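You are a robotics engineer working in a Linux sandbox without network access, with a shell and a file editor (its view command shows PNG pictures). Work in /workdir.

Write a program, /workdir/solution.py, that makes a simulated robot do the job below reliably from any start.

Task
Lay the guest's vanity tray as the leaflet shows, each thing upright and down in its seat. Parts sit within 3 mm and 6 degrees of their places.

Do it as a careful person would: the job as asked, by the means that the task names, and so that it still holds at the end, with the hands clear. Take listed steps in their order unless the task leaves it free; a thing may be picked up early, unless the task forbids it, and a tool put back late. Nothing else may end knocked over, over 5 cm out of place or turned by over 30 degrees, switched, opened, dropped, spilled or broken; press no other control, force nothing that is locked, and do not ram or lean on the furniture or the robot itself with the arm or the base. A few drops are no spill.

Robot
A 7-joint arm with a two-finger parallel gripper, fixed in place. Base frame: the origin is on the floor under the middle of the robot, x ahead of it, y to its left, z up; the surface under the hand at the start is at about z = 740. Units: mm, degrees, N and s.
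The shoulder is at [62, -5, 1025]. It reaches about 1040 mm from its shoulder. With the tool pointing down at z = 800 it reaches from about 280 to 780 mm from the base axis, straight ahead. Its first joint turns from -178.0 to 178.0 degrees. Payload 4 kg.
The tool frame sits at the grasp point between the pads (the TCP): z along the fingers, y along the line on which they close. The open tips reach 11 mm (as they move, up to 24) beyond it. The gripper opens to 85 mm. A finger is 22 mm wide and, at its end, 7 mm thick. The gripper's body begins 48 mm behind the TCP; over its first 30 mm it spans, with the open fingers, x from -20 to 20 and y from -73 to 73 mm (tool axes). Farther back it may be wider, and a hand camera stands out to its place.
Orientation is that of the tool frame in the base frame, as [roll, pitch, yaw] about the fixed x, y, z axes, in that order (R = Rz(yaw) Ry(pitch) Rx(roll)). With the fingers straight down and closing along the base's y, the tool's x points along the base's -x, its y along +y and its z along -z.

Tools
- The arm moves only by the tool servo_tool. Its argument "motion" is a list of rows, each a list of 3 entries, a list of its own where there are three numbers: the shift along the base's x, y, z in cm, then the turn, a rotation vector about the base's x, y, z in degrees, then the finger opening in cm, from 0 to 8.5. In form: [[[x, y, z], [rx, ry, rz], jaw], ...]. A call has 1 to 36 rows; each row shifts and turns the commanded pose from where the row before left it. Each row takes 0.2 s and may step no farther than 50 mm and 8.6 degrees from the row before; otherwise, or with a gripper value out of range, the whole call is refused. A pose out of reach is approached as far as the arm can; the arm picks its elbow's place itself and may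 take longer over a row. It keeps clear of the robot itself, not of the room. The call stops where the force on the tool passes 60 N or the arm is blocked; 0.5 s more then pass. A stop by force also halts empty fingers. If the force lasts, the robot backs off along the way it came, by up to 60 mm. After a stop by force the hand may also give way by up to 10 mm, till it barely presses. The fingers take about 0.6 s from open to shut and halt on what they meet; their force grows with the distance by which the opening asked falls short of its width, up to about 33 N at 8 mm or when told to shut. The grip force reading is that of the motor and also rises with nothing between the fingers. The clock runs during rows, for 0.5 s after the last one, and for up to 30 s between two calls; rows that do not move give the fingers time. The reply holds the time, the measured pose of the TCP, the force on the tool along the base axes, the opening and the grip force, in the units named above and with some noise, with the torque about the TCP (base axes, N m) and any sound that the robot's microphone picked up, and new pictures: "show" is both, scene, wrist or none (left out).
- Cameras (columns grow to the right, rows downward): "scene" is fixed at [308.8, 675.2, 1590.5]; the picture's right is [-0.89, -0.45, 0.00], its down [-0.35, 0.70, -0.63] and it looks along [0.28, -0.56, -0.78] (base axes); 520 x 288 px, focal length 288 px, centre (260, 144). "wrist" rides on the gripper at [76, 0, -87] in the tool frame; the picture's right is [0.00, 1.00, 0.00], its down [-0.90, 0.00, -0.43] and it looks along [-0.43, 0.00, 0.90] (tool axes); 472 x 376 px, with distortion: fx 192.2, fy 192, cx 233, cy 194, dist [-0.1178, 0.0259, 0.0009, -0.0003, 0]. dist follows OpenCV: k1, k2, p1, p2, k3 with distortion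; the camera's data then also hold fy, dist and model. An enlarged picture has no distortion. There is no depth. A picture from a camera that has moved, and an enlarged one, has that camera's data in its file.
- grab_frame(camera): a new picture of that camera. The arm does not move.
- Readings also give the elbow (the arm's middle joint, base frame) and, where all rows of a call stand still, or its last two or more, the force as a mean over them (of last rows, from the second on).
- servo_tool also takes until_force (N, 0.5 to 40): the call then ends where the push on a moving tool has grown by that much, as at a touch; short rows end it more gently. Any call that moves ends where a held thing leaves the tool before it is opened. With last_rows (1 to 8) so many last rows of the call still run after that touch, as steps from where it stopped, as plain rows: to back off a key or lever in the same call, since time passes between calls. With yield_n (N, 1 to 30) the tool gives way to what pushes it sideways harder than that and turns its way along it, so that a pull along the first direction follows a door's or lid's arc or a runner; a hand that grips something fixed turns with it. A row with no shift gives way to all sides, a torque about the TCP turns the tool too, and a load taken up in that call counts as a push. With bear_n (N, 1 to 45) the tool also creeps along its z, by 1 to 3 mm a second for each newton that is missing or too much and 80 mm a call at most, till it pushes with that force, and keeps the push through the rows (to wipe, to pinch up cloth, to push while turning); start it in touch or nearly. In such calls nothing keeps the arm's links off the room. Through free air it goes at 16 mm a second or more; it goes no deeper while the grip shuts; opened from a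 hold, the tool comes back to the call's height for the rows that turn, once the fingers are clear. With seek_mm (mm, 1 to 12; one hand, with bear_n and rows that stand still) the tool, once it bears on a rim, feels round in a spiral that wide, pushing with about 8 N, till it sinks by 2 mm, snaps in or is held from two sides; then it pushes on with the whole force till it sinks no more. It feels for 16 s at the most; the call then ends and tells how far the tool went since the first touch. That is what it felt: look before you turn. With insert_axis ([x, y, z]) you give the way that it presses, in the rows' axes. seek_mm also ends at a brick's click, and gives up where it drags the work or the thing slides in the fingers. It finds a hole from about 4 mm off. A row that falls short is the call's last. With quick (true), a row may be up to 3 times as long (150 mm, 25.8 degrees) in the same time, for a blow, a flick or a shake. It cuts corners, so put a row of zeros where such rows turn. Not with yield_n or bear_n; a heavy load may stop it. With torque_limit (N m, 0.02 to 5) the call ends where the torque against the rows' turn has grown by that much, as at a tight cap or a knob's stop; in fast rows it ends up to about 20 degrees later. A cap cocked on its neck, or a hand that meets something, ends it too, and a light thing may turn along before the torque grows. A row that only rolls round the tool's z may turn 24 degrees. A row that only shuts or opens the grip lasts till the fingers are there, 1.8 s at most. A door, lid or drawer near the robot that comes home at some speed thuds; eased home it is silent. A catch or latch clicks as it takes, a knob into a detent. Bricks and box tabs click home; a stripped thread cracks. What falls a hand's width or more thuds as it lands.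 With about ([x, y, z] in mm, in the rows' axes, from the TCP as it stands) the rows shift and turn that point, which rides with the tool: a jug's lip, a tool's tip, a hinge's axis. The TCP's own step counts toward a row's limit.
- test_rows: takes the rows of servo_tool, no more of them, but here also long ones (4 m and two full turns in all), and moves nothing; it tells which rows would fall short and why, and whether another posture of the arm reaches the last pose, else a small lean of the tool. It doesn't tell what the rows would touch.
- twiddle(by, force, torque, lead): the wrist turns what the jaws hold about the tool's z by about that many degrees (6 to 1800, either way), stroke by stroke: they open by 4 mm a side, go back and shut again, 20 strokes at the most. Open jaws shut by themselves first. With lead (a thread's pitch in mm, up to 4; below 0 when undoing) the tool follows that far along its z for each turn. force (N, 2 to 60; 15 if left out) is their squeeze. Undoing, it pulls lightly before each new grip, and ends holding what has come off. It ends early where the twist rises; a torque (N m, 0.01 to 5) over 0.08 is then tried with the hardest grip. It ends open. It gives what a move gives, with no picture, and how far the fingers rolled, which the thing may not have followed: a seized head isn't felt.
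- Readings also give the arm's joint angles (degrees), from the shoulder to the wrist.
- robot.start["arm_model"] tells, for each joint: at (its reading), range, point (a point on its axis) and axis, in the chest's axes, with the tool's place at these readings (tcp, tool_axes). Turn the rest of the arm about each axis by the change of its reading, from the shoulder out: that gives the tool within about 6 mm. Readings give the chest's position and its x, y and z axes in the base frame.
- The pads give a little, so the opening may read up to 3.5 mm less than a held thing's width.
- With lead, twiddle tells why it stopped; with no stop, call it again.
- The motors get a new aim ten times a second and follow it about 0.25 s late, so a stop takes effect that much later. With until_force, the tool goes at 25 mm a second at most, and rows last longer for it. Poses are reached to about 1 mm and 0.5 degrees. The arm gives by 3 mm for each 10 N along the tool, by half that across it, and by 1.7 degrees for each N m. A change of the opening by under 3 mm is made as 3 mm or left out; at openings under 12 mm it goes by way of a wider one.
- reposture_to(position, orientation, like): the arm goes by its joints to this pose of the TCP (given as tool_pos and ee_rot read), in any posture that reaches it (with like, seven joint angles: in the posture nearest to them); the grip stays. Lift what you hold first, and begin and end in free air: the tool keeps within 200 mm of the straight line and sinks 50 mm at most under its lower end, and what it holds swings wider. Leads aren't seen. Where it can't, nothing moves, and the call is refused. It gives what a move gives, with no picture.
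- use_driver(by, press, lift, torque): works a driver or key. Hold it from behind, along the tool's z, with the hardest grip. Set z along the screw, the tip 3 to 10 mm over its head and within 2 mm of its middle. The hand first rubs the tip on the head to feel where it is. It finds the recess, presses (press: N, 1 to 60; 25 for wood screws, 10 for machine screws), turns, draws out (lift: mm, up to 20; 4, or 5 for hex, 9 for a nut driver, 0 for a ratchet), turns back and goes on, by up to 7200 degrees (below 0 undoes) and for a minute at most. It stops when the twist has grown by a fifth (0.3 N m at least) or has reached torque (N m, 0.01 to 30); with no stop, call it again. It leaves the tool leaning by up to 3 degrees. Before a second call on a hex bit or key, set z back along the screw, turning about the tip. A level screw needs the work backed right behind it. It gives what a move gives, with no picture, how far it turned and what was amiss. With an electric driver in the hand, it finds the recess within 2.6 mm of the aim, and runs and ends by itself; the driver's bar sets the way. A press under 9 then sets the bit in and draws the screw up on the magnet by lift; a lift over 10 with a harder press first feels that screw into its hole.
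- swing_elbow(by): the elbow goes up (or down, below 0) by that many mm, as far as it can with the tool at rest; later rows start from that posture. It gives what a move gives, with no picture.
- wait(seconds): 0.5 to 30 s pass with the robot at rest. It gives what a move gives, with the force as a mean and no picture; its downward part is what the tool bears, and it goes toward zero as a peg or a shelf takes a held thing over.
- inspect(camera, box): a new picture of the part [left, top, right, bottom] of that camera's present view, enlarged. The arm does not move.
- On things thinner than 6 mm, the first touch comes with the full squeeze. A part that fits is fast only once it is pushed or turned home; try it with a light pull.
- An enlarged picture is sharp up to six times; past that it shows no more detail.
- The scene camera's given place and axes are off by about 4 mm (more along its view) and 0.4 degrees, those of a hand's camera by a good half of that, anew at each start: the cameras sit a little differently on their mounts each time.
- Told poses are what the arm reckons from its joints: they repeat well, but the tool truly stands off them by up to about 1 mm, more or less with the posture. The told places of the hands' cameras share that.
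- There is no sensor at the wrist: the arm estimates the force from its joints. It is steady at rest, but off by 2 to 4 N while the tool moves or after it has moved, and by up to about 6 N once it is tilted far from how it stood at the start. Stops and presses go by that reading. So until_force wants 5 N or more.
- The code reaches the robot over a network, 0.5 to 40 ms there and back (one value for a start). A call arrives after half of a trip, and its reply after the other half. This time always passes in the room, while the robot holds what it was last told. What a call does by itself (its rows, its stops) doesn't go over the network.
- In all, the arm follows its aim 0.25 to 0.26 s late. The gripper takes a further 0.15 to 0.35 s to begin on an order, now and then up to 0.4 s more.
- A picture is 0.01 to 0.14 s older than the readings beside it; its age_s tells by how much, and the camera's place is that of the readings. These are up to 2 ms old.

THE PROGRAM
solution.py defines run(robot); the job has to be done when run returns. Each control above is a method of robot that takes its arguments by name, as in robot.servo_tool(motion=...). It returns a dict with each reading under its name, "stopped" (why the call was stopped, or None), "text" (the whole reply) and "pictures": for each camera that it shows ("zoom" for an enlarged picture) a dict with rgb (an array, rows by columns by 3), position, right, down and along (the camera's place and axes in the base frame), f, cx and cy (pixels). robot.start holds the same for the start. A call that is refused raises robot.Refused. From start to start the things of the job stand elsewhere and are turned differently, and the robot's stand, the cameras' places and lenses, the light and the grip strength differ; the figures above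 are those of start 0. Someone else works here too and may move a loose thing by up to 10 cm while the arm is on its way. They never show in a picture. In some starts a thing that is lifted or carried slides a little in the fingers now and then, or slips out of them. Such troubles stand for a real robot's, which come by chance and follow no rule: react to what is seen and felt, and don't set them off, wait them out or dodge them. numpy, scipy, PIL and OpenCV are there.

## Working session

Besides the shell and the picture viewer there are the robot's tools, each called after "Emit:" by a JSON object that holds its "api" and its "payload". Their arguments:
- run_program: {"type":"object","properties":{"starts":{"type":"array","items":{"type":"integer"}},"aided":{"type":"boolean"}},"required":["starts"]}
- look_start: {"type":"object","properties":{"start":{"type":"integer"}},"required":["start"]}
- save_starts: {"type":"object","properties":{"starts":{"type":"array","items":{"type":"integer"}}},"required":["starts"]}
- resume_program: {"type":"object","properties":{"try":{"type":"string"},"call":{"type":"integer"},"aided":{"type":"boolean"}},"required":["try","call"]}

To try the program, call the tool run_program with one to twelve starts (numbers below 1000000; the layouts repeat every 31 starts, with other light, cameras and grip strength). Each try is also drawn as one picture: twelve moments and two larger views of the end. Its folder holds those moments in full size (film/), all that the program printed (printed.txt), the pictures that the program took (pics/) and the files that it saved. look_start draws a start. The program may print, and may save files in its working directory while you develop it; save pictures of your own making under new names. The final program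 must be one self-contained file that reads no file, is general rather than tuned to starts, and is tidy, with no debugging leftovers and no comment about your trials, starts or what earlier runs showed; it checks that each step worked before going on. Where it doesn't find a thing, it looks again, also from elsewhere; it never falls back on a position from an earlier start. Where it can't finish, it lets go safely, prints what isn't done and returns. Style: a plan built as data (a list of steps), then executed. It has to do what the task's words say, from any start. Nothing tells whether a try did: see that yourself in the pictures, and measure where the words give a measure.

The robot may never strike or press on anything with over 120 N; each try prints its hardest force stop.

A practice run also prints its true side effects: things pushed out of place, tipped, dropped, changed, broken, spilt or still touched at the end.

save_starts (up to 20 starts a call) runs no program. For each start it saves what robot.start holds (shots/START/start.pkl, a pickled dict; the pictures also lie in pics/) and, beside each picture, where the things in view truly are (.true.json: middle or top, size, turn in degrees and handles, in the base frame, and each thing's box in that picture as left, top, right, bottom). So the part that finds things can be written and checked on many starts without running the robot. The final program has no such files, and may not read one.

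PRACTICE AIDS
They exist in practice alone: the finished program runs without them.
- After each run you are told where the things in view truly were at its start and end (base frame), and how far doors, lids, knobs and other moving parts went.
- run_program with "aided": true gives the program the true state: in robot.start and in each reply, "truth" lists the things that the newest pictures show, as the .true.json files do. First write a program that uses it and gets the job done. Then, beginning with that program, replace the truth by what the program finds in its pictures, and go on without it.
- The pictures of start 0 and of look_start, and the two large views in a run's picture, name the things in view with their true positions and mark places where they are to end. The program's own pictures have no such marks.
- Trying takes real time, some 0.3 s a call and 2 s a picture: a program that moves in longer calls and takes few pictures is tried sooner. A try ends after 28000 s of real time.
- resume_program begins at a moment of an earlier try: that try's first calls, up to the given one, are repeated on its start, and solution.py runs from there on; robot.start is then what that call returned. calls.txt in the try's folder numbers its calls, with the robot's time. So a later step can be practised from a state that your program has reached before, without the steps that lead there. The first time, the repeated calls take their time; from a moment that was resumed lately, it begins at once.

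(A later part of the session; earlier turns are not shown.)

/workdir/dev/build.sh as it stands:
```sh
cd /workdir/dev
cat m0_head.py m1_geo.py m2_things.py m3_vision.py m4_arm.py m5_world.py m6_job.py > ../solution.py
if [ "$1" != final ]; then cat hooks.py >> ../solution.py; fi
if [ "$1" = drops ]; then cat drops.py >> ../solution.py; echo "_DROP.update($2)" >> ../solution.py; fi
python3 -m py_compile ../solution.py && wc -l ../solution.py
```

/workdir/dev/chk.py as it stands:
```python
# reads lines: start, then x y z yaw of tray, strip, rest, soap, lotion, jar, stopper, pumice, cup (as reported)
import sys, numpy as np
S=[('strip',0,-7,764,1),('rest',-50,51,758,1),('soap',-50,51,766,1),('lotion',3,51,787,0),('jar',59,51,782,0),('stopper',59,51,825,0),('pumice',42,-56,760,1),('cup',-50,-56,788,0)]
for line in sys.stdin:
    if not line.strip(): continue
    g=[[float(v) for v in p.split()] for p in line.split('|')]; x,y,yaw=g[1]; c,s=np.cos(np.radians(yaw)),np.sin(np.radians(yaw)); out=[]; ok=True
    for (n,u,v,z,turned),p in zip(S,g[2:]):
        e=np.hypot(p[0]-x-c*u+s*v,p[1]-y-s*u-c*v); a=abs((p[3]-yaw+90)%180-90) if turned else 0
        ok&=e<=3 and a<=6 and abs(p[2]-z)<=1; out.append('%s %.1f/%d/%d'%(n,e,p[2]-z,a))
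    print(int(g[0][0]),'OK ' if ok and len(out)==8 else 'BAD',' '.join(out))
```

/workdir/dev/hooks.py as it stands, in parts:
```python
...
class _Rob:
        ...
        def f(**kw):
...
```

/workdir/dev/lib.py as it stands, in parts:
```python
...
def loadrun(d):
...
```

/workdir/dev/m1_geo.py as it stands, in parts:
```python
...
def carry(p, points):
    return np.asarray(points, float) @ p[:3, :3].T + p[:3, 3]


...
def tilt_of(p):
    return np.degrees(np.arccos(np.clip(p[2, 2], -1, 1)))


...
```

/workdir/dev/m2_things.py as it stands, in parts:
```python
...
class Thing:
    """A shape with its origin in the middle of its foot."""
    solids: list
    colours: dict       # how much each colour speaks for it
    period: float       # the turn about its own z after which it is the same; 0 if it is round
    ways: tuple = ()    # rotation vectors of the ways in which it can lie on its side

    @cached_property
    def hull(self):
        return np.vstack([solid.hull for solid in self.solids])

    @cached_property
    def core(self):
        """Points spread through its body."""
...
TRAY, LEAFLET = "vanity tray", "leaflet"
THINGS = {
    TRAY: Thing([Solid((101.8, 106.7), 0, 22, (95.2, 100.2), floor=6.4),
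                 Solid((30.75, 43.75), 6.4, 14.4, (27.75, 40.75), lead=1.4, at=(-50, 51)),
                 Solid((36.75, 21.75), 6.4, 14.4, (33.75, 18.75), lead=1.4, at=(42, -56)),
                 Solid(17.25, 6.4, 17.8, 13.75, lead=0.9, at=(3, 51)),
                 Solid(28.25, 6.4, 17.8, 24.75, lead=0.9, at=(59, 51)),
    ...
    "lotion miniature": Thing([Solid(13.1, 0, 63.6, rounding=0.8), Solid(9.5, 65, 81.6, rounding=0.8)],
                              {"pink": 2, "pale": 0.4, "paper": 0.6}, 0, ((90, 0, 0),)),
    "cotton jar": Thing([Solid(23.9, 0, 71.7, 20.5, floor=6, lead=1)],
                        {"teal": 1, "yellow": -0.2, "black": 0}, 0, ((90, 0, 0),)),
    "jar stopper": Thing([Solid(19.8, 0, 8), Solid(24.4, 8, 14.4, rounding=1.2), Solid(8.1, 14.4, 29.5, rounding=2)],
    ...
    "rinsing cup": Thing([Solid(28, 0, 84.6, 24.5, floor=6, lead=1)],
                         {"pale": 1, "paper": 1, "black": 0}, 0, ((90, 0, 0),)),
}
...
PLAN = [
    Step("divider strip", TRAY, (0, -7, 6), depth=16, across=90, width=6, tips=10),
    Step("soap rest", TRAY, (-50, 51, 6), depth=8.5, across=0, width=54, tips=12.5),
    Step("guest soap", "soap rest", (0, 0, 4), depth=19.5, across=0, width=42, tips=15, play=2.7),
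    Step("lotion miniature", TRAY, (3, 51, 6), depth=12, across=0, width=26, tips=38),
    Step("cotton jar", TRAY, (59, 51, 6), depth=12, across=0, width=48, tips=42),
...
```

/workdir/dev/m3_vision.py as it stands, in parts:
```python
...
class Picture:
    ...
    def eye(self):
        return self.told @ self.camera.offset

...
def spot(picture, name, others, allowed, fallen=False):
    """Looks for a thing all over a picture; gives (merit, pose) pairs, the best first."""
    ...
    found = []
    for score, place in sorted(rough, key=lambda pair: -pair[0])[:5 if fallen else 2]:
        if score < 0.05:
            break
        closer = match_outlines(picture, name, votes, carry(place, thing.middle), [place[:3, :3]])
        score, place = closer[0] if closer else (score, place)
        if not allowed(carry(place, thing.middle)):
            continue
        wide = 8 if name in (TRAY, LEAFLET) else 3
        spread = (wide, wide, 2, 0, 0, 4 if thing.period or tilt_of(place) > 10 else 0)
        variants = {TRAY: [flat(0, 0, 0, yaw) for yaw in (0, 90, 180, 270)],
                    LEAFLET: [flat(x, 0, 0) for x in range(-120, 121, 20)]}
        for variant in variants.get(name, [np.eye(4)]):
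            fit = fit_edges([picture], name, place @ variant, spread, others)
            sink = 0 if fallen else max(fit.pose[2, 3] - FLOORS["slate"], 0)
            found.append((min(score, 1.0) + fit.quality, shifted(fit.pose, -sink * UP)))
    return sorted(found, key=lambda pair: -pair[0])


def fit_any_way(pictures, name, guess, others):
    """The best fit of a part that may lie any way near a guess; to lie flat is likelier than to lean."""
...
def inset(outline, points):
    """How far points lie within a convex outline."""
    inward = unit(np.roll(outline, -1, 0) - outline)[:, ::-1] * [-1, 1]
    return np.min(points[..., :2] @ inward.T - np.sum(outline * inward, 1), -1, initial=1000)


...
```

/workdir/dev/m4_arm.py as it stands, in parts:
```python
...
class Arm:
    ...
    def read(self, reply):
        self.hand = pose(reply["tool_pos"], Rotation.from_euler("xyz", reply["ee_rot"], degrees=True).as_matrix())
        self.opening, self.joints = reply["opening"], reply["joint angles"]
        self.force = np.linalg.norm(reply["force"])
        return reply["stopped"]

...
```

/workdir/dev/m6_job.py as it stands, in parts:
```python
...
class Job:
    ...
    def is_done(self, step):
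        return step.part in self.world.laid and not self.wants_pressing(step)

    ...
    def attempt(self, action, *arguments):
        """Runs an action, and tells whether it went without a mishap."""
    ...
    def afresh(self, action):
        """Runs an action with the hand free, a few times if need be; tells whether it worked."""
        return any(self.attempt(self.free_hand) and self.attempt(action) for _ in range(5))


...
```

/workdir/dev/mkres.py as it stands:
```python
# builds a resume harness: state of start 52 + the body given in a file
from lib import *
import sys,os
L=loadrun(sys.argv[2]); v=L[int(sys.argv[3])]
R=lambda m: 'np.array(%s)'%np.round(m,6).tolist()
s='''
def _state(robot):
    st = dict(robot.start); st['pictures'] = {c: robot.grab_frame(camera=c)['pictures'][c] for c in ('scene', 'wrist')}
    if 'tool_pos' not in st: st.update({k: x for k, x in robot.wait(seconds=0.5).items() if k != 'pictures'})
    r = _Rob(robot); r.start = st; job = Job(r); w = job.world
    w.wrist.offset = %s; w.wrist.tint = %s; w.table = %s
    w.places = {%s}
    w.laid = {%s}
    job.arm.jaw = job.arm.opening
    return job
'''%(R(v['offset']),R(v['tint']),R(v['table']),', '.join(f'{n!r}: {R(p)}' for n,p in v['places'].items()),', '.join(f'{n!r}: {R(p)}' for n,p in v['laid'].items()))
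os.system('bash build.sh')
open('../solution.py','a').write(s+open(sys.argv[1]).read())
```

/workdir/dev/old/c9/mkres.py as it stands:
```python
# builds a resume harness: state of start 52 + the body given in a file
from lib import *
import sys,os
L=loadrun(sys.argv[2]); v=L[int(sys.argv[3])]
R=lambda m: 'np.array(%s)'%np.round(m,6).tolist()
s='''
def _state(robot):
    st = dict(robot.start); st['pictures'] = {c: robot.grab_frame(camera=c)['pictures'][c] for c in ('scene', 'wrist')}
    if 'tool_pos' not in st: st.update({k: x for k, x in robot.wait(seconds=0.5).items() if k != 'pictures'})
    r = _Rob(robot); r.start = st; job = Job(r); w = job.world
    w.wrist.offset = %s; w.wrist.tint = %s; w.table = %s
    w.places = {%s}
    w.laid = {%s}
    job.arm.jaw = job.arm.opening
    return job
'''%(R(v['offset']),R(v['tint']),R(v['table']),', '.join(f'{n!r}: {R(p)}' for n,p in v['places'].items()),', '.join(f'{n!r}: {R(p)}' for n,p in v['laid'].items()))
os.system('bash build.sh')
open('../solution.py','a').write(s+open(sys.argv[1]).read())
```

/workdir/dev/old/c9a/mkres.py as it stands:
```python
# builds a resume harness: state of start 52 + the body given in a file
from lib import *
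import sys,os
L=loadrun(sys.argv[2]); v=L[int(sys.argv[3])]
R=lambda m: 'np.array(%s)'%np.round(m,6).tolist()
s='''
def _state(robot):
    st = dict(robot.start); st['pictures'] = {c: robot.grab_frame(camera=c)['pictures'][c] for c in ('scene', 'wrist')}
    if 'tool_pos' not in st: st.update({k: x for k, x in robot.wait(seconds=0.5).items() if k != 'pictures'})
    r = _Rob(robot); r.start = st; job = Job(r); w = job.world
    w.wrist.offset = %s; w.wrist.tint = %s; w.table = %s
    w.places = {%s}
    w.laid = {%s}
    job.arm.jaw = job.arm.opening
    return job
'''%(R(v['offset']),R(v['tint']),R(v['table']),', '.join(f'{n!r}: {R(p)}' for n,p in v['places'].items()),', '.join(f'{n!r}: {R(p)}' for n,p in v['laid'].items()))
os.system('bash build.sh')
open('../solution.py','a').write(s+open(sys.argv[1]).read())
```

Emit:
{"api": "run_program", "payload": {"starts": [182,183,184,185,186,187,188,189,190]}}

```text
start 182: the program ran to its end; ended at 395 s after 216 calls; force stops 0; side effects: none; picture: runs/053_start182/film.png
truly, at the start (base frame, mm): vanity tray middle [587.0, 96.0, 751.0], turned -91.0 degrees; divider strip middle [604.0, 365.0, 762.0], turned -165.0 degrees; soap rest middle [523.0, 437.0, 756.0], turned -75.0 degrees; guest soap middle [638.0, 468.0, 760.0], turned -75.0 degrees; lotion miniature middle [623.0, -100.0, 785.0], turned -95.0 degrees; cotton jar middle [700.0, -201.0, 780.0], turned -95.0 degrees; jar stopper middle [610.0, -193.0, 759.0], turned -95.0 degrees; pumice stone middle [545.0, -130.0, 758.0], turned -95.0 degrees; rinsing cup middle [707.0, -107.0, 786.0], turned -95.0 degrees; jar parts tray middle [629.0, -147.0, 746.0], turned -95.0 degrees
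truly, at the end (base frame, mm): vanity tray middle [587.0, 97.0, 751.0], turned -91.0 degrees; divider strip middle [581.0, 97.0, 764.0], turned -91.0 degrees; soap rest middle [640.0, 146.0, 758.0], turned -91.0 degrees; guest soap middle [640.0, 146.0, 766.0], turned -91.0 degrees; lotion miniature middle [639.0, 93.0, 787.0], turned -81.0 degrees; cotton jar middle [638.0, 37.0, 782.0], turned -6.0 degrees; jar stopper middle [638.0, 37.0, 825.0], turned -81.0 degrees; pumice stone middle [530.0, 57.0, 760.0], turned 89.0 degrees; rinsing cup middle [533.0, 147.0, 788.0], turned -67.0 degrees; jar parts tray middle [629.0, -147.0, 746.0], turned -95.0 degrees
The tray is laid.

start 183: the program ran to its end; ended at 354 s after 200 calls; force stops 0; side effects: none; picture: runs/053_start183/film.png
truly, at the start (base frame, mm): vanity tray middle [709.0, 153.0, 751.0], turned -91.0 degrees; divider strip middle [649.0, 369.0, 762.0], turned 171.0 degrees; soap rest middle [604.0, 467.0, 756.0], turned -99.0 degrees; guest soap middle [722.0, 448.0, 760.0], turned -99.0 degrees; lotion miniature middle [682.0, -54.0, 785.0], turned -82.0 degrees; cotton jar middle [779.0, -136.0, 780.0], turned -82.0 degrees; jar stopper middle [689.0, -148.0, 759.0], turned -82.0 degrees; pumice stone middle [612.0, -101.0, 758.0], turned -82.0 degrees; rinsing cup middle [766.0, -43.0, 786.0], turned -82.0 degrees; jar parts tray middle [698.0, -99.0, 746.0], turned -82.0 degrees
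truly, at the end (base frame, mm): vanity tray middle [711.0, 154.0, 751.0], turned -91.0 degrees; divider strip middle [704.0, 153.0, 764.0], turned -91.0 degrees; soap rest middle [763.0, 203.0, 758.0], turned -91.0 degrees; guest soap middle [763.0, 203.0, 766.0], turned -91.0 degrees; lotion miniature middle [763.0, 150.0, 787.0], turned -69.0 degrees; cotton jar middle [762.0, 93.0, 782.0], turned 6.0 degrees; jar stopper middle [761.0, 93.0, 825.0], turned -54.0 degrees; pumice stone middle [654.0, 113.0, 760.0], turned 89.0 degrees; rinsing cup middle [656.0, 204.0, 788.0], turned -68.0 degrees; jar parts tray middle [698.0, -99.0, 746.0], turned -82.0 degrees
The tray is laid.

start 184: the program ran to its end; ended at 367 s after 210 calls; force stops 0; side effects: none; picture: runs/053_start184/film.png
truly, at the start (base frame, mm): vanity tray middle [607.0, 134.0, 751.0], turned -93.0 degrees; divider strip middle [532.0, 323.0, 762.0], turned 171.0 degrees; soap rest middle [486.0, 421.0, 756.0], turned -99.0 degrees; guest soap middle [605.0, 403.0, 760.0], turned -99.0 degrees; lotion miniature middle [573.0, -109.0, 785.0], turned -81.0 degrees; cotton jar middle [671.0, -189.0, 780.0], turned -81.0 degrees; jar stopper middle [582.0, -202.0, 759.0], turned -81.0 degrees; pumice stone middle [504.0, -156.0, 758.0], turned -81.0 degrees; rinsing cup middle [657.0, -96.0, 786.0], turned -81.0 degrees; jar parts tray middle [590.0, -154.0, 746.0], turned -81.0 degrees
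truly, at the end (base frame, mm): vanity tray middle [609.0, 134.0, 751.0], turned -93.0 degrees; divider strip middle [602.0, 136.0, 764.0], turned -93.0 degrees; soap rest middle [662.0, 181.0, 758.0], turned -93.0 degrees; guest soap middle [662.0, 180.0, 766.0], turned -93.0 degrees; lotion miniature middle [660.0, 129.0, 787.0], turned -69.0 degrees; cotton jar middle [657.0, 73.0, 782.0], turned -9.0 degrees; jar stopper middle [658.0, 73.0, 825.0], turned -55.0 degrees; pumice stone middle [551.0, 96.0, 760.0], turned 88.0 degrees; rinsing cup middle [556.0, 188.0, 788.0], turned -39.0 degrees; soap parts tray middle [540.0, 378.0, 748.0], turned -99.0 degrees; jar parts tray middle [590.0, -154.0, 746.0], turned -81.0 degrees
The tray is laid.

start 185: the program ran to its end; ended at 789 s after 433 calls; force stops 0; side effects: none; picture: runs/053_start185/film.png
truly, at the start (base frame, mm): vanity tray middle [669.0, 109.0, 751.0], turned -59.0 degrees; divider strip middle [626.0, 371.0, 762.0], turned -160.0 degrees; soap rest middle [539.0, 435.0, 756.0], turned -70.0 degrees; guest soap middle [652.0, 476.0, 760.0], turned -70.0 degrees; lotion miniature middle [647.0, -125.0, 785.0], turned -83.0 degrees; cotton jar middle [742.0, -208.0, 780.0], turned -83.0 degrees; jar stopper middle [652.0, -219.0, 759.0], turned -83.0 degrees; pumice stone middle [576.0, -170.0, 758.0], turned -83.0 degrees; rinsing cup middle [731.0, -115.0, 786.0], turned -83.0 degrees
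truly, at the end (base frame, mm): vanity tray middle [669.0, 109.0, 751.0], turned -60.0 degrees; divider strip middle [662.0, 106.0, 764.0], turned 120.0 degrees; soap rest middle [687.0, 178.0, 758.0], turned -60.0 degrees; guest soap middle [687.0, 178.0, 766.0], turned -60.0 degrees; lotion miniature middle [714.0, 132.0, 787.0], turned -83.0 degrees; cotton jar middle [743.0, 84.0, 782.0], turned -83.0 degrees; jar stopper middle [743.0, 84.0, 825.0], turned -66.0 degrees; pumice stone middle [642.0, 44.0, 760.0], turned -60.0 degrees; rinsing cup middle [595.0, 124.0, 788.0], turned -53.0 degrees; soap parts tray middle [608.0, 423.0, 748.0], turned -70.0 degrees; jar parts tray middle [662.0, -170.0, 746.0], turned -83.0 degrees
Trouble: the part slipped out of the fingers.
Trouble: the lotion miniature cannot be made out.
Trouble: the lotion miniature cannot be made out.
Trouble: the lotion miniature does not show.
Trouble: the lotion miniature cannot be made out.
Trouble: the part slipped out of the fingers.
The tray is laid.

start 186: the program ran to its end; ended at 346 s after 196 calls; force stops 0; side effects: none; picture: runs/053_start186/film.png
truly, at the start (base frame, mm): vanity tray middle [605.0, 93.0, 751.0], turned -94.0 degrees; divider strip middle [574.0, 299.0, 762.0], turned 172.0 degrees; soap rest middle [526.0, 396.0, 756.0], turned -98.0 degrees; guest soap middle [645.0, 380.0, 760.0], turned -98.0 degrees; lotion miniature middle [583.0, -189.0, 785.0], turned -93.0 degrees; cotton jar middle [664.0, -287.0, 780.0], turned -93.0 degrees; jar stopper middle [574.0, -282.0, 759.0], turned -93.0 degrees; pumice stone middle [507.0, -222.0, 758.0], turned -93.0 degrees; rinsing cup middle [668.0, -193.0, 786.0], turned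 -93.0 degrees; soap parts tray middle [581.0, 353.0, 748.0], turned -98.0 degrees
truly, at the end (base frame, mm): vanity tray middle [607.0, 93.0, 751.0], turned -94.0 degrees; divider strip middle [600.0, 93.0, 764.0], turned -94.0 degrees; soap rest middle [662.0, 139.0, 758.0], turned -94.0 degrees; guest soap middle [662.0, 139.0, 766.0], turned -93.0 degrees; lotion miniature middle [658.0, 86.0, 787.0], turned -82.0 degrees; cotton jar middle [654.0, 31.0, 782.0], turned -6.0 degrees; jar stopper middle [654.0, 31.0, 825.0], turned -67.0 degrees; pumice stone middle [548.0, 55.0, 760.0], turned 86.0 degrees; rinsing cup middle [554.0, 147.0, 788.0], turned -65.0 degrees; jar parts tray middle [591.0, -236.0, 746.0], turned -93.0 degrees; soap parts tray middle [581.0, 353.0, 748.0], turned -98.0 degrees
The tray is laid.

start 187: the program ran to its end; ended at 409 s after 228 calls; force stops 0; side effects: none; picture: runs/053_start187/film.png
truly, at the start (base frame, mm): vanity tray middle [609.0, 213.0, 751.0], turned -89.0 degrees; divider strip middle [555.0, 433.0, 762.0], turned 170.0 degrees; soap rest middle [512.0, 532.0, 756.0], turned -100.0 degrees; guest soap middle [630.0, 511.0, 760.0], turned -100.0 degrees; lotion miniature middle [594.0, -26.0, 785.0], turned -79.0 degrees; cotton jar middle [696.0, -102.0, 780.0], turned -79.0 degrees; jar stopper middle [607.0, -119.0, 759.0], turned -79.0 degrees; pumice stone middle [528.0, -77.0, 758.0], turned -79.0 degrees; rinsing cup middle [677.0, -10.0, 786.0], turned -79.0 degrees; soap parts tray middle [565.0, 487.0, 748.0], turned -100.0 degrees
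truly, at the end (base frame, mm): vanity tray middle [610.0, 214.0, 751.0], turned -89.0 degrees; divider strip middle [603.0, 214.0, 764.0], turned -89.0 degrees; soap rest middle [660.0, 264.0, 758.0], turned -89.0 degrees; guest soap middle [659.0, 264.0, 766.0], turned -89.0 degrees; lotion miniature middle [662.0, 211.0, 787.0], turned -78.0 degrees; cotton jar middle [663.0, 156.0, 782.0], turned 1.0 degrees; jar stopper middle [664.0, 156.0, 825.0], turned -48.0 degrees; pumice stone middle [555.0, 172.0, 760.0], turned 91.0 degrees; rinsing cup middle [554.0, 264.0, 788.0], turned -44.0 degrees; soap parts tray middle [565.0, 487.0, 748.0], turned -100.0 degrees; jar parts tray middle [613.0, -70.0, 746.0], turned -79.0 degrees
Trouble: the part slipped out of the fingers.
The tray is laid.

start 188: the program ran to its end; ended at 378 s after 222 calls; force stops 0; side effects: none; picture: runs/053_start188/film.png
truly, at the start (base frame, mm): vanity tray middle [544.0, 154.0, 751.0], turned -98.0 degrees; divider strip middle [525.0, 378.0, 762.0], turned 171.0 degrees; soap rest middle [480.0, 476.0, 756.0], turned -99.0 degrees; guest soap middle [598.0, 457.0, 760.0], turned -99.0 degrees; lotion miniature middle [552.0, -126.0, 785.0], turned -90.0 degrees; cotton jar middle [637.0, -219.0, 780.0], turned -90.0 degrees; jar stopper middle [547.0, -220.0, 759.0], turned -90.0 degrees; pumice stone middle [477.0, -163.0, 758.0], turned -90.0 degrees; rinsing cup middle [637.0, -125.0, 786.0], turned -90.0 degrees; jar parts tray middle [562.0, -173.0, 746.0], turned -90.0 degrees
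truly, at the end (base frame, mm): vanity tray middle [545.0, 155.0, 751.0], turned -98.0 degrees; divider strip middle [538.0, 156.0, 764.0], turned -98.0 degrees; soap rest middle [603.0, 198.0, 758.0], turned -98.0 degrees; guest soap middle [603.0, 197.0, 766.0], turned -98.0 degrees; lotion miniature middle [595.0, 146.0, 787.0], turned -39.0 degrees; cotton jar middle [587.0, 90.0, 782.0], turned -8.0 degrees; jar stopper middle [588.0, 90.0, 825.0], turned -22.0 degrees; pumice stone middle [483.0, 122.0, 760.0], turned 81.0 degrees; rinsing cup middle [497.0, 214.0, 788.0], turned -53.0 degrees; jar parts tray middle [562.0, -173.0, 746.0], turned -90.0 degrees; soap parts tray middle [533.0, 432.0, 748.0], turned -99.0 degrees
The tray is laid.

start 189: the program ran to its end; ended at 527 s after 303 calls; force stops 0; side effects: none; picture: runs/053_start189/film.png
truly, at the start (base frame, mm): vanity tray middle [639.0, 122.0, 751.0], turned -85.0 degrees; divider strip middle [615.0, 351.0, 762.0], turned 178.0 degrees; soap rest middle [558.0, 443.0, 756.0], turned -92.0 degrees; guest soap middle [678.0, 438.0, 760.0], turned -92.0 degrees; lotion miniature middle [675.0, -144.0, 785.0], turned -84.0 degrees; cotton jar middle [769.0, -230.0, 780.0], turned -84.0 degrees; jar stopper middle [679.0, -238.0, 759.0], turned -84.0 degrees; pumice stone middle [604.0, -189.0, 758.0], turned -84.0 degrees; rinsing cup middle [760.0, -136.0, 786.0], turned -84.0 degrees; soap parts tray middle [617.0, 406.0, 748.0], turned -92.0 degrees
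truly, at the end (base frame, mm): vanity tray middle [641.0, 122.0, 751.0], turned -85.0 degrees; divider strip middle [634.0, 123.0, 764.0], turned -85.0 degrees; soap rest middle [688.0, 177.0, 758.0], turned -85.0 degrees; guest soap middle [688.0, 178.0, 766.0], turned -85.0 degrees; lotion miniature middle [693.0, 123.0, 787.0], turned -64.0 degrees; cotton jar middle [697.0, 68.0, 782.0], turned 5.0 degrees; jar stopper middle [698.0, 68.0, 825.0], turned -64.0 degrees; pumice stone middle [590.0, 75.0, 760.0], turned -85.0 degrees; rinsing cup middle [581.0, 167.0, 788.0], turned -50.0 degrees; soap parts tray middle [617.0, 406.0, 748.0], turned -92.0 degrees
Trouble: the part slipped out of the fingers.
Trouble: the part slipped out of the fingers.
The tray is laid.

start 190: the program ran to its end; ended at 343 s after 196 calls; force stops 0; side effects: none; picture: runs/053_start190/film.png
truly, at the start (base frame, mm): vanity tray middle [608.0, 16.0, 751.0], turned -91.0 degrees; divider strip middle [602.0, 230.0, 762.0], turned -159.0 degrees; soap rest middle [514.0, 293.0, 756.0], turned -69.0 degrees; guest soap middle [626.0, 336.0, 760.0], turned -69.0 degrees; lotion miniature middle [608.0, -211.0, 785.0], turned -92.0 degrees; cotton jar middle [689.0, -308.0, 780.0], turned -92.0 degrees; jar stopper middle [599.0, -304.0, 759.0], turned -92.0 degrees; pumice stone middle [532.0, -244.0, 758.0], turned -92.0 degrees; rinsing cup middle [693.0, -214.0, 786.0], turned -92.0 degrees; soap parts tray middle [582.0, 282.0, 748.0], turned -69.0 degrees
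truly, at the end (base frame, mm): vanity tray middle [609.0, 16.0, 751.0], turned -91.0 degrees; divider strip middle [602.0, 17.0, 764.0], turned -91.0 degrees; soap rest middle [661.0, 66.0, 758.0], turned -91.0 degrees; guest soap middle [663.0, 66.0, 766.0], turned -92.0 degrees; lotion miniature middle [660.0, 12.0, 787.0], turned -79.0 degrees; cotton jar middle [659.0, -44.0, 782.0], turned -93.0 degrees; jar stopper middle [659.0, -44.0, 825.0], turned -63.0 degrees; pumice stone middle [552.0, -25.0, 760.0], turned -91.0 degrees; rinsing cup middle [555.0, 67.0, 788.0], turned -63.0 degrees; soap parts tray middle [582.0, 282.0, 748.0], turned -69.0 degrees; jar parts tray middle [616.0, -258.0, 746.0], turned -92.0 degrees
The tray is laid.
```

```bash
cd /workdir; python3 dev/chk.py <<'E' | awk '{m=0;a=0;z=0; for(i=4;i<=NF;i+=2){split($i,p,"/"); if(p[1]>m)m=p[1]; if(p[3]>a)a=p[3]; if(p[2]!=0)z=p[2]} printf "%s %s max %.1f mm %d deg dz %d; ",$1,$2,m,a,z} END{print ""}'
172|637 120 -90|630 120 764 -90|688 170 758 -90|688 169 766 -90|688 117 787|688 61 782|688 61 825|581 79 760 90|580 170 788
173|650 84 -81|643 82 764 99|692 141 758 -81|693 142 766 -82|701 90 787|710 34 782|710 34 825|601 34 760 -81|587 125 788
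174|648 139 -97|641 141 764 -97|705 182 758 -97|705 182 766 -97|699 130 787|692 74 782|692 74 825|588 105 760 83|598 196 788
175|570 196 -88|563 196 764 -87|619 248 758 -88|619 248 766 -87|622 195 787|624 140 782|625 140 825|517 153 760 93|513 244 788
176|640 227 -92|634 226 764 -92|692 275 758 -91|691 275 766 -92|692 221 787|690 166 782|691 166 825|583 187 760 88|586 279 788
177|610 86 -91|603 87 764 -91|662 136 758 -91|662 135 766 -91|661 82 787|660 27 782|661 27 825|553 46 760 89|555 137 788
178|619 199 -94|612 200 764 -94|674 245 758 -93|674 245 766 -93|671 192 787|667 136 782|668 137 825|561 161 760 86|567 253 788
179|651 203 -88|645 202 764 -88|700 254 758 -88|701 255 766 -88|703 202 787|705 146 782|705 146 825|597 159 760 92|593 251 788
180|718 61 -88|711 61 764 -88|767 113 758 -87|766 113 766 -88|770 61 787|772 3 782|772 3 825|664 17 760 92|660 109 788
181|671 115 -86|664 115 764 -86|719 168 758 -86|718 168 766 -86|723 115 787|727 59 782|727 59 825|619 69 760 94|612 160 788
182|587 97 -91|581 97 764 -91|640 146 758 -91|640 146 766 -91|639 93 787|638 37 782|638 37 825|530 57 760 89|533 147 788
183|711 154 -91|704 153 764 -91|763 203 758 -91|763 203 766 -91|763 150 787|762 93 782|761 93 825|654 113 760 89|656 204 788
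184|609 134 -93|602 136 764 -93|662 181 758 -93|662 180 766 -93|660 129 787|657 73 782|658 73 825|551 96 760 88|556 188 788
185|669 109 -60|662 106 764 120|687 178 758 -60|687 178 766 -60|714 132 787|743 84 782|743 84 825|642 44 760 -60|595 124 788
186|607 93 -94|600 93 764 -94|662 139 758 -94|662 139 766 -93|658 86 787|654 31 782|654 31 825|548 55 760 86|554 147 788
187|610 214 -89|603 214 764 -89|660 264 758 -89|659 264 766 -89|662 211 787|663 156 782|664 156 825|555 172 760 91|554 264 788
188|545 155 -98|538 156 764 -98|603 198 758 -98|603 197 766 -98|595 146 787|587 90 782|588 90 825|483 122 760 81|497 214 788
189|641 122 -85|634 123 764 -85|688 177 758 -85|688 178 766 -85|693 123 787|697 68 782|698 68 825|590 75 760 -85|581 167 788
190|609 16 -91|602 17 764 -91|661 66 758 -91|663 66 766 -92|660 12 787|659 -44 782|659 -44 825|552 -25 760 -91|555 67 788
E
grep -c slipped runs/05[123]*/printed.txt | grep -v ":0"; ls runs/053_start185/pics | wc -l; ls runs/053_start185/pics | head -4; md5sum solution.py
```

```text
172 OK max 1.0 mm 0 deg dz 0; 173 OK max 1.0 mm 1 deg dz 0; 174 OK max 1.1 mm 0 deg dz 0; 175 OK max 2.3 mm 1 deg dz 0; 176 OK max 2.1 mm 1 deg dz 0; 177 OK max 1.4 mm 0 deg dz 0; 178 OK max 2.3 mm 1 deg dz 0; 179 OK max 1.3 mm 0 deg dz 0; 180 OK max 1.5 mm 1 deg dz 0; 181 OK max 1.2 mm 0 deg dz 0; 182 OK max 1.5 mm 0 deg dz 0; 183 OK max 1.5 mm 0 deg dz 0; 184 OK max 1.6 mm 1 deg dz 0; 185 OK max 1.2 mm 0 deg dz 0; 186 OK max 0.7 mm 1 deg dz 0; 187 OK max 2.0 mm 0 deg dz 0; 188 OK max 1.8 mm 1 deg dz 0; 189 OK max 1.8 mm 0 deg dz 0; 190 OK max 2.3 mm 1 deg dz 0; 
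runs/051_start161/printed.txt:1
runs/051_start168/printed.txt:2
runs/052_start175/printed.txt:2
runs/052_start176/printed.txt:2
runs/052_start180/printed.txt:1
runs/053_start185/printed.txt:2
runs/053_start187/printed.txt:1
runs/053_start189/printed.txt:2
340
000_scene.json
000_scene.png
000_wrist.json
000_wrist.png
dac0acc6a71a3e7ddaf88a3ecc629d5e  solution.py
```

View /workdir/runs/053_start185/film.png

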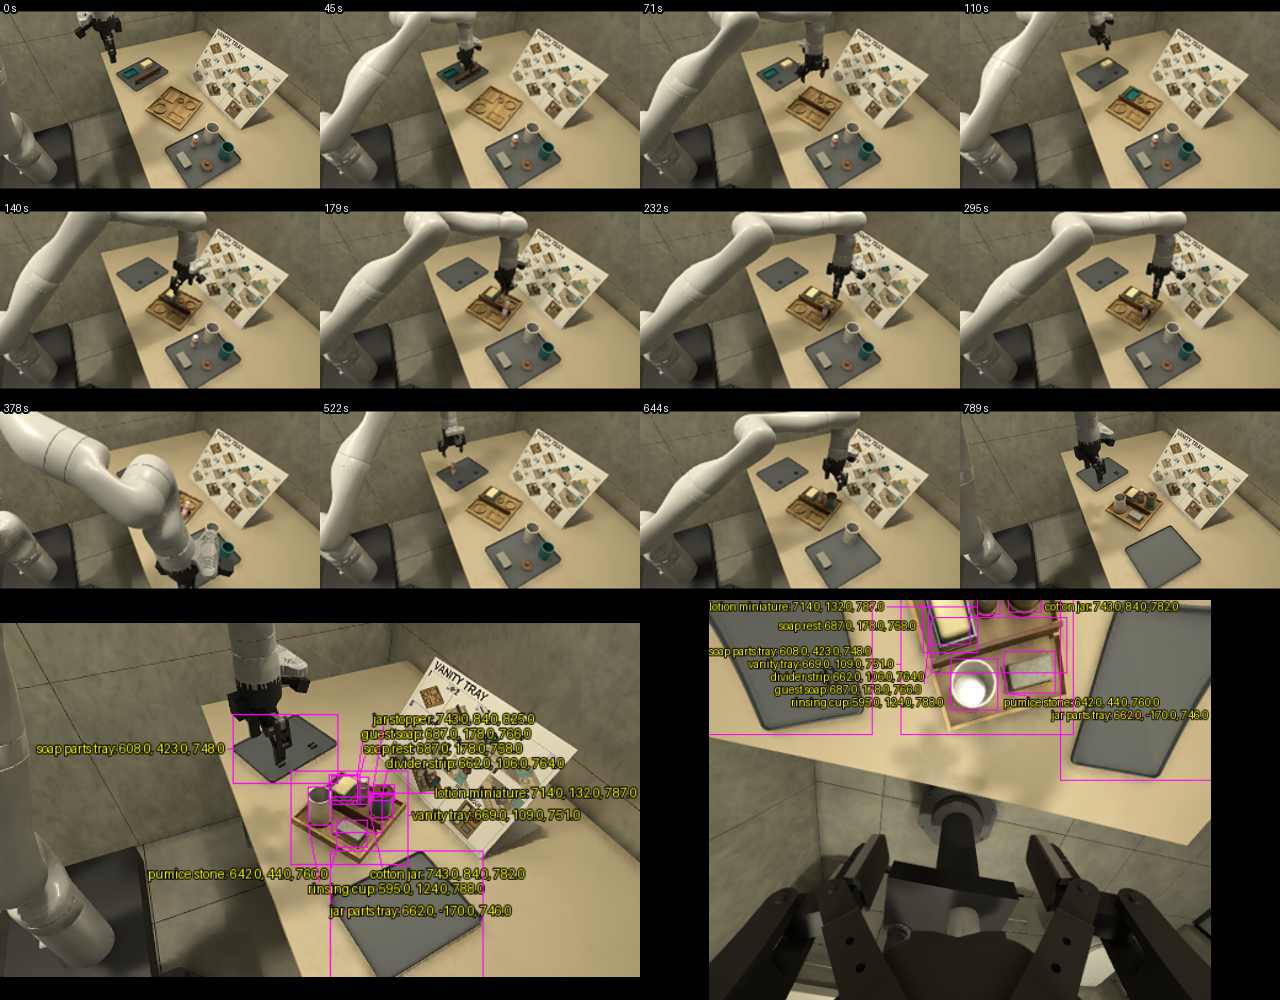

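```bash
cd /workdir; bash dev/build.sh drops "dict(parts=['none'], p=0, only=4)"
```

```text
1963 ../solution.py
```

Emit:
{"api": "run_program", "payload": {"starts": [185], "aided": true}}

```text
start 185: the program ran to its end; ended at 171 s after 98 calls; force stops 0; side effects: none; picture: runs/054_start185/film.png
truly, at the start (base frame, mm): vanity tray middle [669.0, 109.0, 751.0], turned -59.0 degrees; divider strip middle [626.0, 371.0, 762.0], turned -160.0 degrees; soap rest middle [539.0, 435.0, 756.0], turned -70.0 degrees; guest soap middle [652.0, 476.0, 760.0], turned -70.0 degrees; lotion miniature middle [647.0, -125.0, 785.0], turned -83.0 degrees; cotton jar middle [742.0, -208.0, 780.0], turned -83.0 degrees; jar stopper middle [652.0, -219.0, 759.0], turned -83.0 degrees; pumice stone middle [576.0, -170.0, 758.0], turned -83.0 degrees; rinsing cup middle [731.0, -115.0, 786.0], turned -83.0 degrees
truly, at the end (base frame, mm): vanity tray middle [670.0, 109.0, 751.0], turned -59.0 degrees; divider strip middle [664.0, 107.0, 764.0], turned 121.0 degrees; soap rest middle [689.0, 178.0, 758.0], turned -59.0 degrees; guest soap middle [689.0, 179.0, 766.0], turned -59.0 degrees; lotion miniature middle [716.0, 132.0, 787.0], turned -38.0 degrees; cotton jar middle [742.0, -208.0, 780.0], turned -83.0 degrees; jar stopper middle [652.0, -219.0, 759.0], turned -83.0 degrees; pumice stone middle [576.0, -170.0, 758.0], turned -83.0 degrees; rinsing cup middle [731.0, -115.0, 786.0], turned -83.0 degrees; vanity tray leaflet middle [959.0, 91.0, 873.0], turned -84.0 degrees; jar parts tray middle [662.0, -170.0, 746.0], turned -83.0 degrees; soap parts tray middle [608.0, 422.0, 748.0], turned -70.0 degrees
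enough
```

```bash
cd /workdir; sed -n 90,112p runs/053_start185/calls.txt | awk '{printf "%s:%s:%s ",$1,$2,substr($4,1,4)}'; echo; ls runs/053_start185/pics | grep png | sed -n 36,62p | tr '\n' ' '; cd dev; python3 - <<'E'
from lib import *
L=loadrun('054_start185')
for i,v in enumerate(L[-8:],len(L)-8): print(i,v['n'],v['stack'],len(v['places']),list(v['laid']), v['part'])
E
```

```text
90:157.9:insp 91:161.0:serv 92:161.0:insp 93:164.1:serv 94:164.1:insp 95:168.5:serv 96:168.5:insp 97:169.9:serv 98:169.9:insp 99:173.1:serv 100:174.4:serv 101:176.9:serv 102:179.3:serv 103:180.2:serv 104:181.3:serv 105:184.0:serv 106:184.0:insp 107:186.2:serv 108:186.2:insp 109:188.4:serv 110:188.4:insp 111:193.5:serv 112:193.5:insp 
128_zoom.png 130_zoom.png 132_zoom.png 135_zoom.png 137_zoom.png 139_zoom.png 142_zoom.png 144_zoom.png 146_zoom.png 148_zoom.png 151_zoom.png 153_zoom.png 155_zoom.png 158_zoom.png 160_zoom.png 162_zoom.png 165_zoom.png 167_zoom.png 169_zoom.png 171_zoom.png 173_zoom.png 176_zoom.png 178_zoom.png 180_zoom.png 183_zoom.png 185_zoom.png 187_zoom.png 26 77 ['lay', 'review'] 10 ['divider strip', 'soap rest', 'guest soap'] guest soap
27 79 ['lay', 'approach'] 10 ['divider strip', 'soap rest', 'guest soap'] guest soap
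28 81 ['lay', 'approach'] 10 ['divider strip', 'soap rest', 'guest soap'] guest soap
29 86 ['lay', 'put'] 9 ['divider strip', 'soap rest', 'guest soap'] lotion miniature
30 88 ['lay', 'put'] 9 ['divider strip', 'soap rest', 'guest soap'] lotion miniature
31 94 ['lay', 'review'] 10 ['divider strip', 'soap rest', 'guest soap', 'lotion miniature'] lotion miniature
32 96 ['lay', 'review'] 10 ['divider strip', 'soap rest', 'guest soap', 'lotion miniature'] lotion miniature
33 98 ['lay', 'review'] 10 ['divider strip', 'soap rest', 'guest soap', 'lotion miniature'] lotion miniature
```

```bash
cd /workdir/dev; cat > h185.py <<'E'
def run(robot):
    job = _state(robot); world = job.world; step = PLAN[3]; tries = 7
    try:
        ready = job.afresh(world.take_stock)
        while ready and tries and not job.is_done(step):
            tries -= 1
            ready = job.attempt(job.lay, step) or job.afresh(world.take_stock)
        job.afresh(job.arm.park)
        print('done', job.is_done(step))
    finally:
        for v in _LOG:
            v['pic'] = dict(v['pic']); v['pic']['rgb'] = cv2.imencode('.png', v['pic']['rgb'])[1]
        _pk.dump(_LOG, open('log.pkl', 'wb'))
E
python3 mkres.py h185.py 054_start185 29
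```

```text
1880 ../solution.py
```

Emit:
{"api": "resume_program", "payload": {"try": "053_start185", "call": 104, "aided": true}}

```text
start 185: the program ran to its end; ended at 578 s after 214 calls; force stops 0; side effects: none; picture: runs/055_start185/film.png
truly, at the start (base frame, mm): vanity tray middle [669.0, 109.0, 751.0], turned -59.0 degrees; divider strip middle [626.0, 371.0, 762.0], turned -160.0 degrees; soap rest middle [539.0, 435.0, 756.0], turned -70.0 degrees; guest soap middle [652.0, 476.0, 760.0], turned -70.0 degrees; lotion miniature middle [647.0, -125.0, 785.0], turned -83.0 degrees; cotton jar middle [742.0, -208.0, 780.0], turned -83.0 degrees; jar stopper middle [652.0, -219.0, 759.0], turned -83.0 degrees; pumice stone middle [576.0, -170.0, 758.0], turned -83.0 degrees; rinsing cup middle [731.0, -115.0, 786.0], turned -83.0 degrees
truly, at the end (base frame, mm): vanity tray middle [670.0, 109.0, 751.0], turned -60.0 degrees; divider strip middle [663.0, 106.0, 764.0], turned 120.0 degrees; soap rest middle [687.0, 178.0, 758.0], turned -59.0 degrees; guest soap middle [687.0, 178.0, 766.0], turned -60.0 degrees; lotion miniature middle [715.0, 132.0, 787.0], turned -82.0 degrees; cotton jar middle [742.0, -208.0, 780.0], turned -83.0 degrees; jar stopper middle [653.0, -219.0, 759.0], turned -83.0 degrees; pumice stone middle [576.0, -170.0, 758.0], turned -83.0 degrees; rinsing cup middle [731.0, -115.0, 786.0], turned -83.0 degrees; jar parts tray middle [662.0, -170.0, 746.0], turned -83.0 degrees
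Trouble: the lotion miniature does not show.
Trouble: the lotion miniature cannot be made out.
Trouble: the lotion miniature does not show.
Trouble: the lotion miniature does not show.
Trouble: the lotion miniature cannot be made out.
done True
```

```bash
cd /workdir; grep -e "^trace" -e MISHAP -e "spot lotion" -e "^take_stock" -e "^move_aside" -e "(3, 3, 3, 6, 6, 3)" -e "MOVED lotion" -e "NOTE" runs/055_start185/dbg.txt | grep -v reposture | sed 's/lotion miniature//; s/^ *//' | cut -c1-95 | head -44; cd dev; python3 - <<'E'
from lib import *
L=loadrun('055_start185')
print([(i,v['stack'][-1][:4]) for i,v in enumerate(L) if v['stack'][-1]=='trace'])
for v in L[:8]:
    for t in v['truth'] or []:
        if 'lotion' in t['name']: print({k:t[k] for k in t if k in('centre','yaw','tilt','foot_top_z')}); break
    else: continue
    break
E
```

```text
take_stock
NOTE seated false 
spot  0.98 [677.6, 31.0, 757.4] yaw 137.7 tilt 90.0
spot  0.97 [675.7, 30.3, 756.5] yaw 96.0 tilt 90.0
spot  0.98 [677.6, 31.0, 757.4] yaw 137.7 tilt 90.0
spot  0.97 [675.7, 30.3, 756.5] yaw 96.0 tilt 90.0
MISHAP lay the  does not show
take_stock
NOTE seated false 
spot  1.00 [677.4, 30.8, 757.3] yaw 138.0 tilt 90.0
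spot  0.97 [675.5, 30.2, 756.4] yaw 95.2 tilt 90.0
spot  1.00 [677.4, 30.8, 757.3] yaw 138.0 tilt 90.0
spot  0.97 [675.5, 30.2, 756.4] yaw 95.2 tilt 90.0
trace 
fit  (3, 3, 3, 6, 6, 3) q=0.24/0.15 [646.1, 103.0, 745.9] yaw 32.5 tilt 86.6 by [-2.4, 2.1, -1.
MISHAP trace the  cannot be made out
take_stock
NOTE seated false 
spot  0.98 [677.3, 30.8, 756.5] yaw 138.2 tilt 90.0
spot  0.98 [675.3, 30.5, 757.2] yaw 95.6 tilt 90.0
spot  0.98 [677.3, 30.8, 756.5] yaw 138.2 tilt 90.0
spot  0.98 [675.3, 30.5, 757.2] yaw 95.6 tilt 90.0
MISHAP lay the  does not show
take_stock
NOTE seated false 
spot  0.99 [730.6, 88.8, 759.0] yaw -43.4 tilt 90.0
spot  0.96 [675.0, 30.0, 756.5] yaw 96.3 tilt 90.0
spot  0.99 [730.6, 88.8, 759.0] yaw -43.4 tilt 90.0
spot  0.96 [675.0, 30.0, 756.5] yaw 96.3 tilt 90.0
MISHAP lay the  does not show
take_stock
NOTE seated false 
spot  1.00 [677.9, 31.0, 756.9] yaw 137.8 tilt 90.0
spot  0.95 [675.5, 30.1, 756.5] yaw 96.0 tilt 90.0
spot  1.00 [677.9, 31.0, 756.9] yaw 137.8 tilt 90.0
spot  0.95 [675.5, 30.1, 756.5] yaw 96.0 tilt 90.0
trace 
fit  (3, 3, 3, 6, 6, 3) q=0.17/0.11 [650.0, 95.2, 745.2] yaw 33.3 tilt 85.1 by [-1.4, -1.9, -3.
MISHAP trace the  cannot be made out
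take_stock
NOTE seated false 
spot  1.01 [677.5, 30.6, 757.2] yaw 138.1 tilt 90.0
spot  0.97 [676.1, 29.8, 756.5] yaw 97.3 tilt 90.0
spot  1.01 [677.5, 30.6, 757.2] yaw 138.1 tilt 90.0
[(24, 'trac'), (25, 'trac'), (26, 'trac'), (27, 'trac'), (64, 'trac'), (65, 'trac'), (66, 'trac'), (67, 'trac'), (80, 'trac'), (81, 'trac'), (82, 'trac'), (83, 'trac'), (86, 'trac'), (87, 'trac'), (88, 'trac'), (89, 'trac')]
{'centre': [690.0, 39.0, 792.0], 'yaw': -69.0, 'tilt': 22, 'foot_top_z': [748.0, 835.0]}
```

```bash
cd /workdir/dev; python3 - <<'E'
s=open('m2_things.py').read()
s=s.replace('''{"pink": 2, "pale": 0.4, "paper": 0.6}, 0, ((90, 0, 0),)),''','''{"pink": 2, "pale": 0.4, "paper": 0.6}, 0, ((90, 0, 0), (68, 0, 0), (45, 0, 0), (22, 0, 0))),''')
s=s.replace('''{"teal": 1, "yellow": -0.2, "black": 0}, 0, ((90, 0, 0),)),''','''{"teal": 1, "yellow": -0.2, "black": 0}, 0, ((90, 0, 0), (68, 0, 0), (22, 0, 0))),''')
s=s.replace('''{"pale": 1, "paper": 1, "black": 0}, 0, ((90, 0, 0),)),''','''{"pale": 1, "paper": 1, "black": 0}, 0, ((90, 0, 0), (68, 0, 0), (22, 0, 0))),''')
s=s.replace("# rotation vectors of the ways in which it can lie on its side","# rotation vectors of the ways in which it can lie on its side or lean")
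open('m2_things.py','w').write(s)
s=open('m3_vision.py').read()
s=s.replace('''        wide = 8 if name in (TRAY, LEAFLET) else 3
        spread = (wide, wide, 2, 0, 0, 4 if thing.period or tilt_of(place) > 10 else 0)
''','''        wide, loose = 8 if name in (TRAY, LEAFLET) else 3, 7 if fallen and 10 < tilt_of(place) < 80 else 0
        spread = (wide, wide, 2, loose, loose, 4 if thing.period or tilt_of(place) > 10 else 0)
''')
open('m3_vision.py','w').write(s)
E
bash build.sh final; cat lib.py | head -40; cat > t_lean.py <<'E'
from lib import *
import sys,glob
TALL=('lotion miniature','cotton jar','rinsing cup'); NEW={n:THINGS[n].ways for n in TALL}
def ways(new):
    for n in TALL: THINGS[n].ways=NEW[n] if new else ((90,0,0),)
def truth(vs,n):
    for v in vs:
        for t in v['truth'] or []:
            if t['name']==n: return t
for run in sys.argv[1:]:
    try: L=loadrun(run)
    except Exception as e: continue
    i=0; seen=set()
    while i<len(L)-3:
        v=L[i]
        if 'stack' not in v: break
        if v['stack'][-1:]==['trace'] and all(x['stack'][-1:]==['trace'] for x in L[i:i+4]) and v['fits'] and v['fits'][0][0] in TALL:
            n=v['fits'][0][0]; t=truth(L[i:i+4],n); P=[x['P'] for x in L[i:i+4]]; out=[]
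            if t and ('t',n,tuple(t['centre'])) not in seen:
                seen.add(('t',n,tuple(t['centre'])))
                for new in (0,1):
                    ways(new); f=fit_any_way(P,n,v['places'][n],v['places'])
                    out.append('%.1f/%d q%.2f'%(np.linalg.norm(carry(f.pose,THINGS[n].middle)-t['centre']),tilt_of(f.pose),f.quality))
                print(run,'trace',n[:6],'tilt',t['tilt'],*out,sep=' ',flush=True)
            i+=4; continue
        if v['stack']==['take_stock'] and all(x['stack']==['take_stock'] for x in L[i:i+3]):
            for n in TALL:
                t=truth(L[i:i+3],n)
                if n not in v['places'] and t and ('s',n,tuple(t['centre'])) not in seen:
                    seen.add(('s',n,tuple(t['centre']))); out=[]
                    for new in (0,1):
                        ways(new); fs=[p for x in L[i:i+3] for p in spot(x['P'],n,v['places'],lambda p: inset(v['table'],p)>8,True)]
                        m,p=max(fs,key=lambda a:a[0],default=(0,np.eye(4)))
                        out.append('%.0f/%d m%.2f'%(np.linalg.norm(carry(p,THINGS[n].middle)-t['centre']),tilt_of(p),m))
                    print(run,'spot ',n[:6],'tilt',t['tilt'],*out,sep=' ',flush=True)
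            i+=3; continue
        i+=1
E
R=$(cd ../runs; grep -l -E "^trace (lotion|cotton|rinsing)" */dbg.txt | cut -d/ -f1 | awk -F_ '$1>=18'); echo $R | wc -w; echo $R | tr ' ' '\n' | OMP_NUM_THREADS=1 timeout 560 xargs -P2 -n3 python3 t_lean.py > /tmp/lean.txt 2>&1; wc -l /tmp/lean.txt
```

```text
1793 ../solution.py
import glob,pickle,time
for _f in ('m0_head','m1_geo','m2_things','m3_vision','m4_arm','m5_world','m6_job'):
    exec(compile(open(f'/workdir/dev/{_f}.py').read(),f'/workdir/dev/{_f}.py','exec'))
def draw(pic,items,others={},k=2):
    im=cv2.resize(pic.rgb[:,:,::-1],None,fx=k,fy=k,interpolation=cv2.INTER_CUBIC)
    for n,p in items:
        P,uv,nn=pic.edges(n,p,{a:b for a,b in others.items() if a!=n})
        if len(P)==0: continue
        o,s=pic.ridges(uv,nn,4,3); ok=(s*np.exp(-.5*(o/.8)**2)).max(1)>.2
        for a,g in zip(uv,ok): cv2.circle(im,tuple(np.round((a+.5)*k-.5).astype(int)),1 if k>1 else 0,(0,255,0) if g else (0,0,255),-1)
    return im
def grid(ims,cols,out):
    h=max(i.shape[0] for i in ims); w=max(i.shape[1] for i in ims); M=np.zeros((h*((len(ims)+cols-1)//cols),w*cols,3),np.uint8)
    for k,i in enumerate(ims): M[k//cols*h:k//cols*h+i.shape[0],k%cols*w:k%cols*w+i.shape[1]]=i
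    cv2.imwrite('/workdir/v/'+out,M)
def load6(f):
    L=pickle.load(open(f,'rb')); T={t['name']:t for v in L for t in v['truth']}
    cams={'scene':Camera('scene',L[0]['pic']),'wrist':Camera('wrist',L[1]['pic'])}
    P=[(v['tag'],Picture(cams[v['cam']],v['pic'],pose(v['p'],v['R']),v['opening'])) for v in L]
    return P,{n:flat(*t['centre'][:2],t['foot_top_z'][0],t['yaw']) for n,t in T.items()}

def loadrun(d):
    L=pickle.load(open(f'/workdir/runs/{d}/log.pkl','rb')); P=[]
    for v in L:
        v['pic']['rgb']=cv2.imdecode(v['pic']['rgb'],1)
        c=Camera(v['cam'],v['pic'])
        if v['cam']=='wrist': c.offset=v['offset']; c.tint=v['tint']
        v['P']=Picture(c,v['pic'],v['hand'],v['opening'])
        v['T']={t['name']:t for t in v['truth'] or []}
    return L
21
79 /tmp/lean.txt
```

```bash
cd /workdir/dev; python3 - <<'E'
import re
same=0
for l in open('/tmp/lean.txt'):
    p=l.split()
    if len(p)!=9: print(l.rstrip()[:100]); continue
    e0,t0=map(float,p[5].split('/')); e1,t1=map(float,p[7].split('/')); q0,q1=float(p[6][1:]),float(p[8][1:])
    tol=0.6 if p[1]=='trace' else 4
    if abs(e0-e1)<=tol and abs(t0-t1)<3 and abs(q0-q1)<0.06 and e1<(3 if p[1]=='trace' else 20): same+=1
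    else: print(l.rstrip())
print('same and good',same)
E
```

```text
026_start99 spot  lotion tilt 107 6/89 m1.65 13/62 m1.74
026_start5 spot  cotton tilt 70 8/89 m1.40 3/72 m1.67
026_start99 spot  lotion tilt 90 4/89 m1.54 21/72 m1.60
027_start11 spot  cotton tilt 0 1048/0 m0.00 1048/0 m0.00
027_start11 spot  cotton tilt 91 843/0 m0.00 843/0 m0.00
035_start131 spot  rinsin tilt 104 3/89 m1.68 5/73 m1.76
043_start11 spot  cotton tilt 0 29/89 m0.81 6/83 m1.03
043_start11 trace cotton tilt 0 114.2/89 q0.45 114.2/89 q0.45
043_start11 spot  cotton tilt 0 25/89 m0.80 7/81 m0.95
055_start185 spot  lotion tilt 22 44/89 m0.99 30/51 m1.48
055_start185 trace lotion tilt 22 39.5/89 q0.17 0.5/21 q0.79
030_start124 spot  rinsin tilt 90 3/89 m1.45 18/70 m1.18
same and good 67
```

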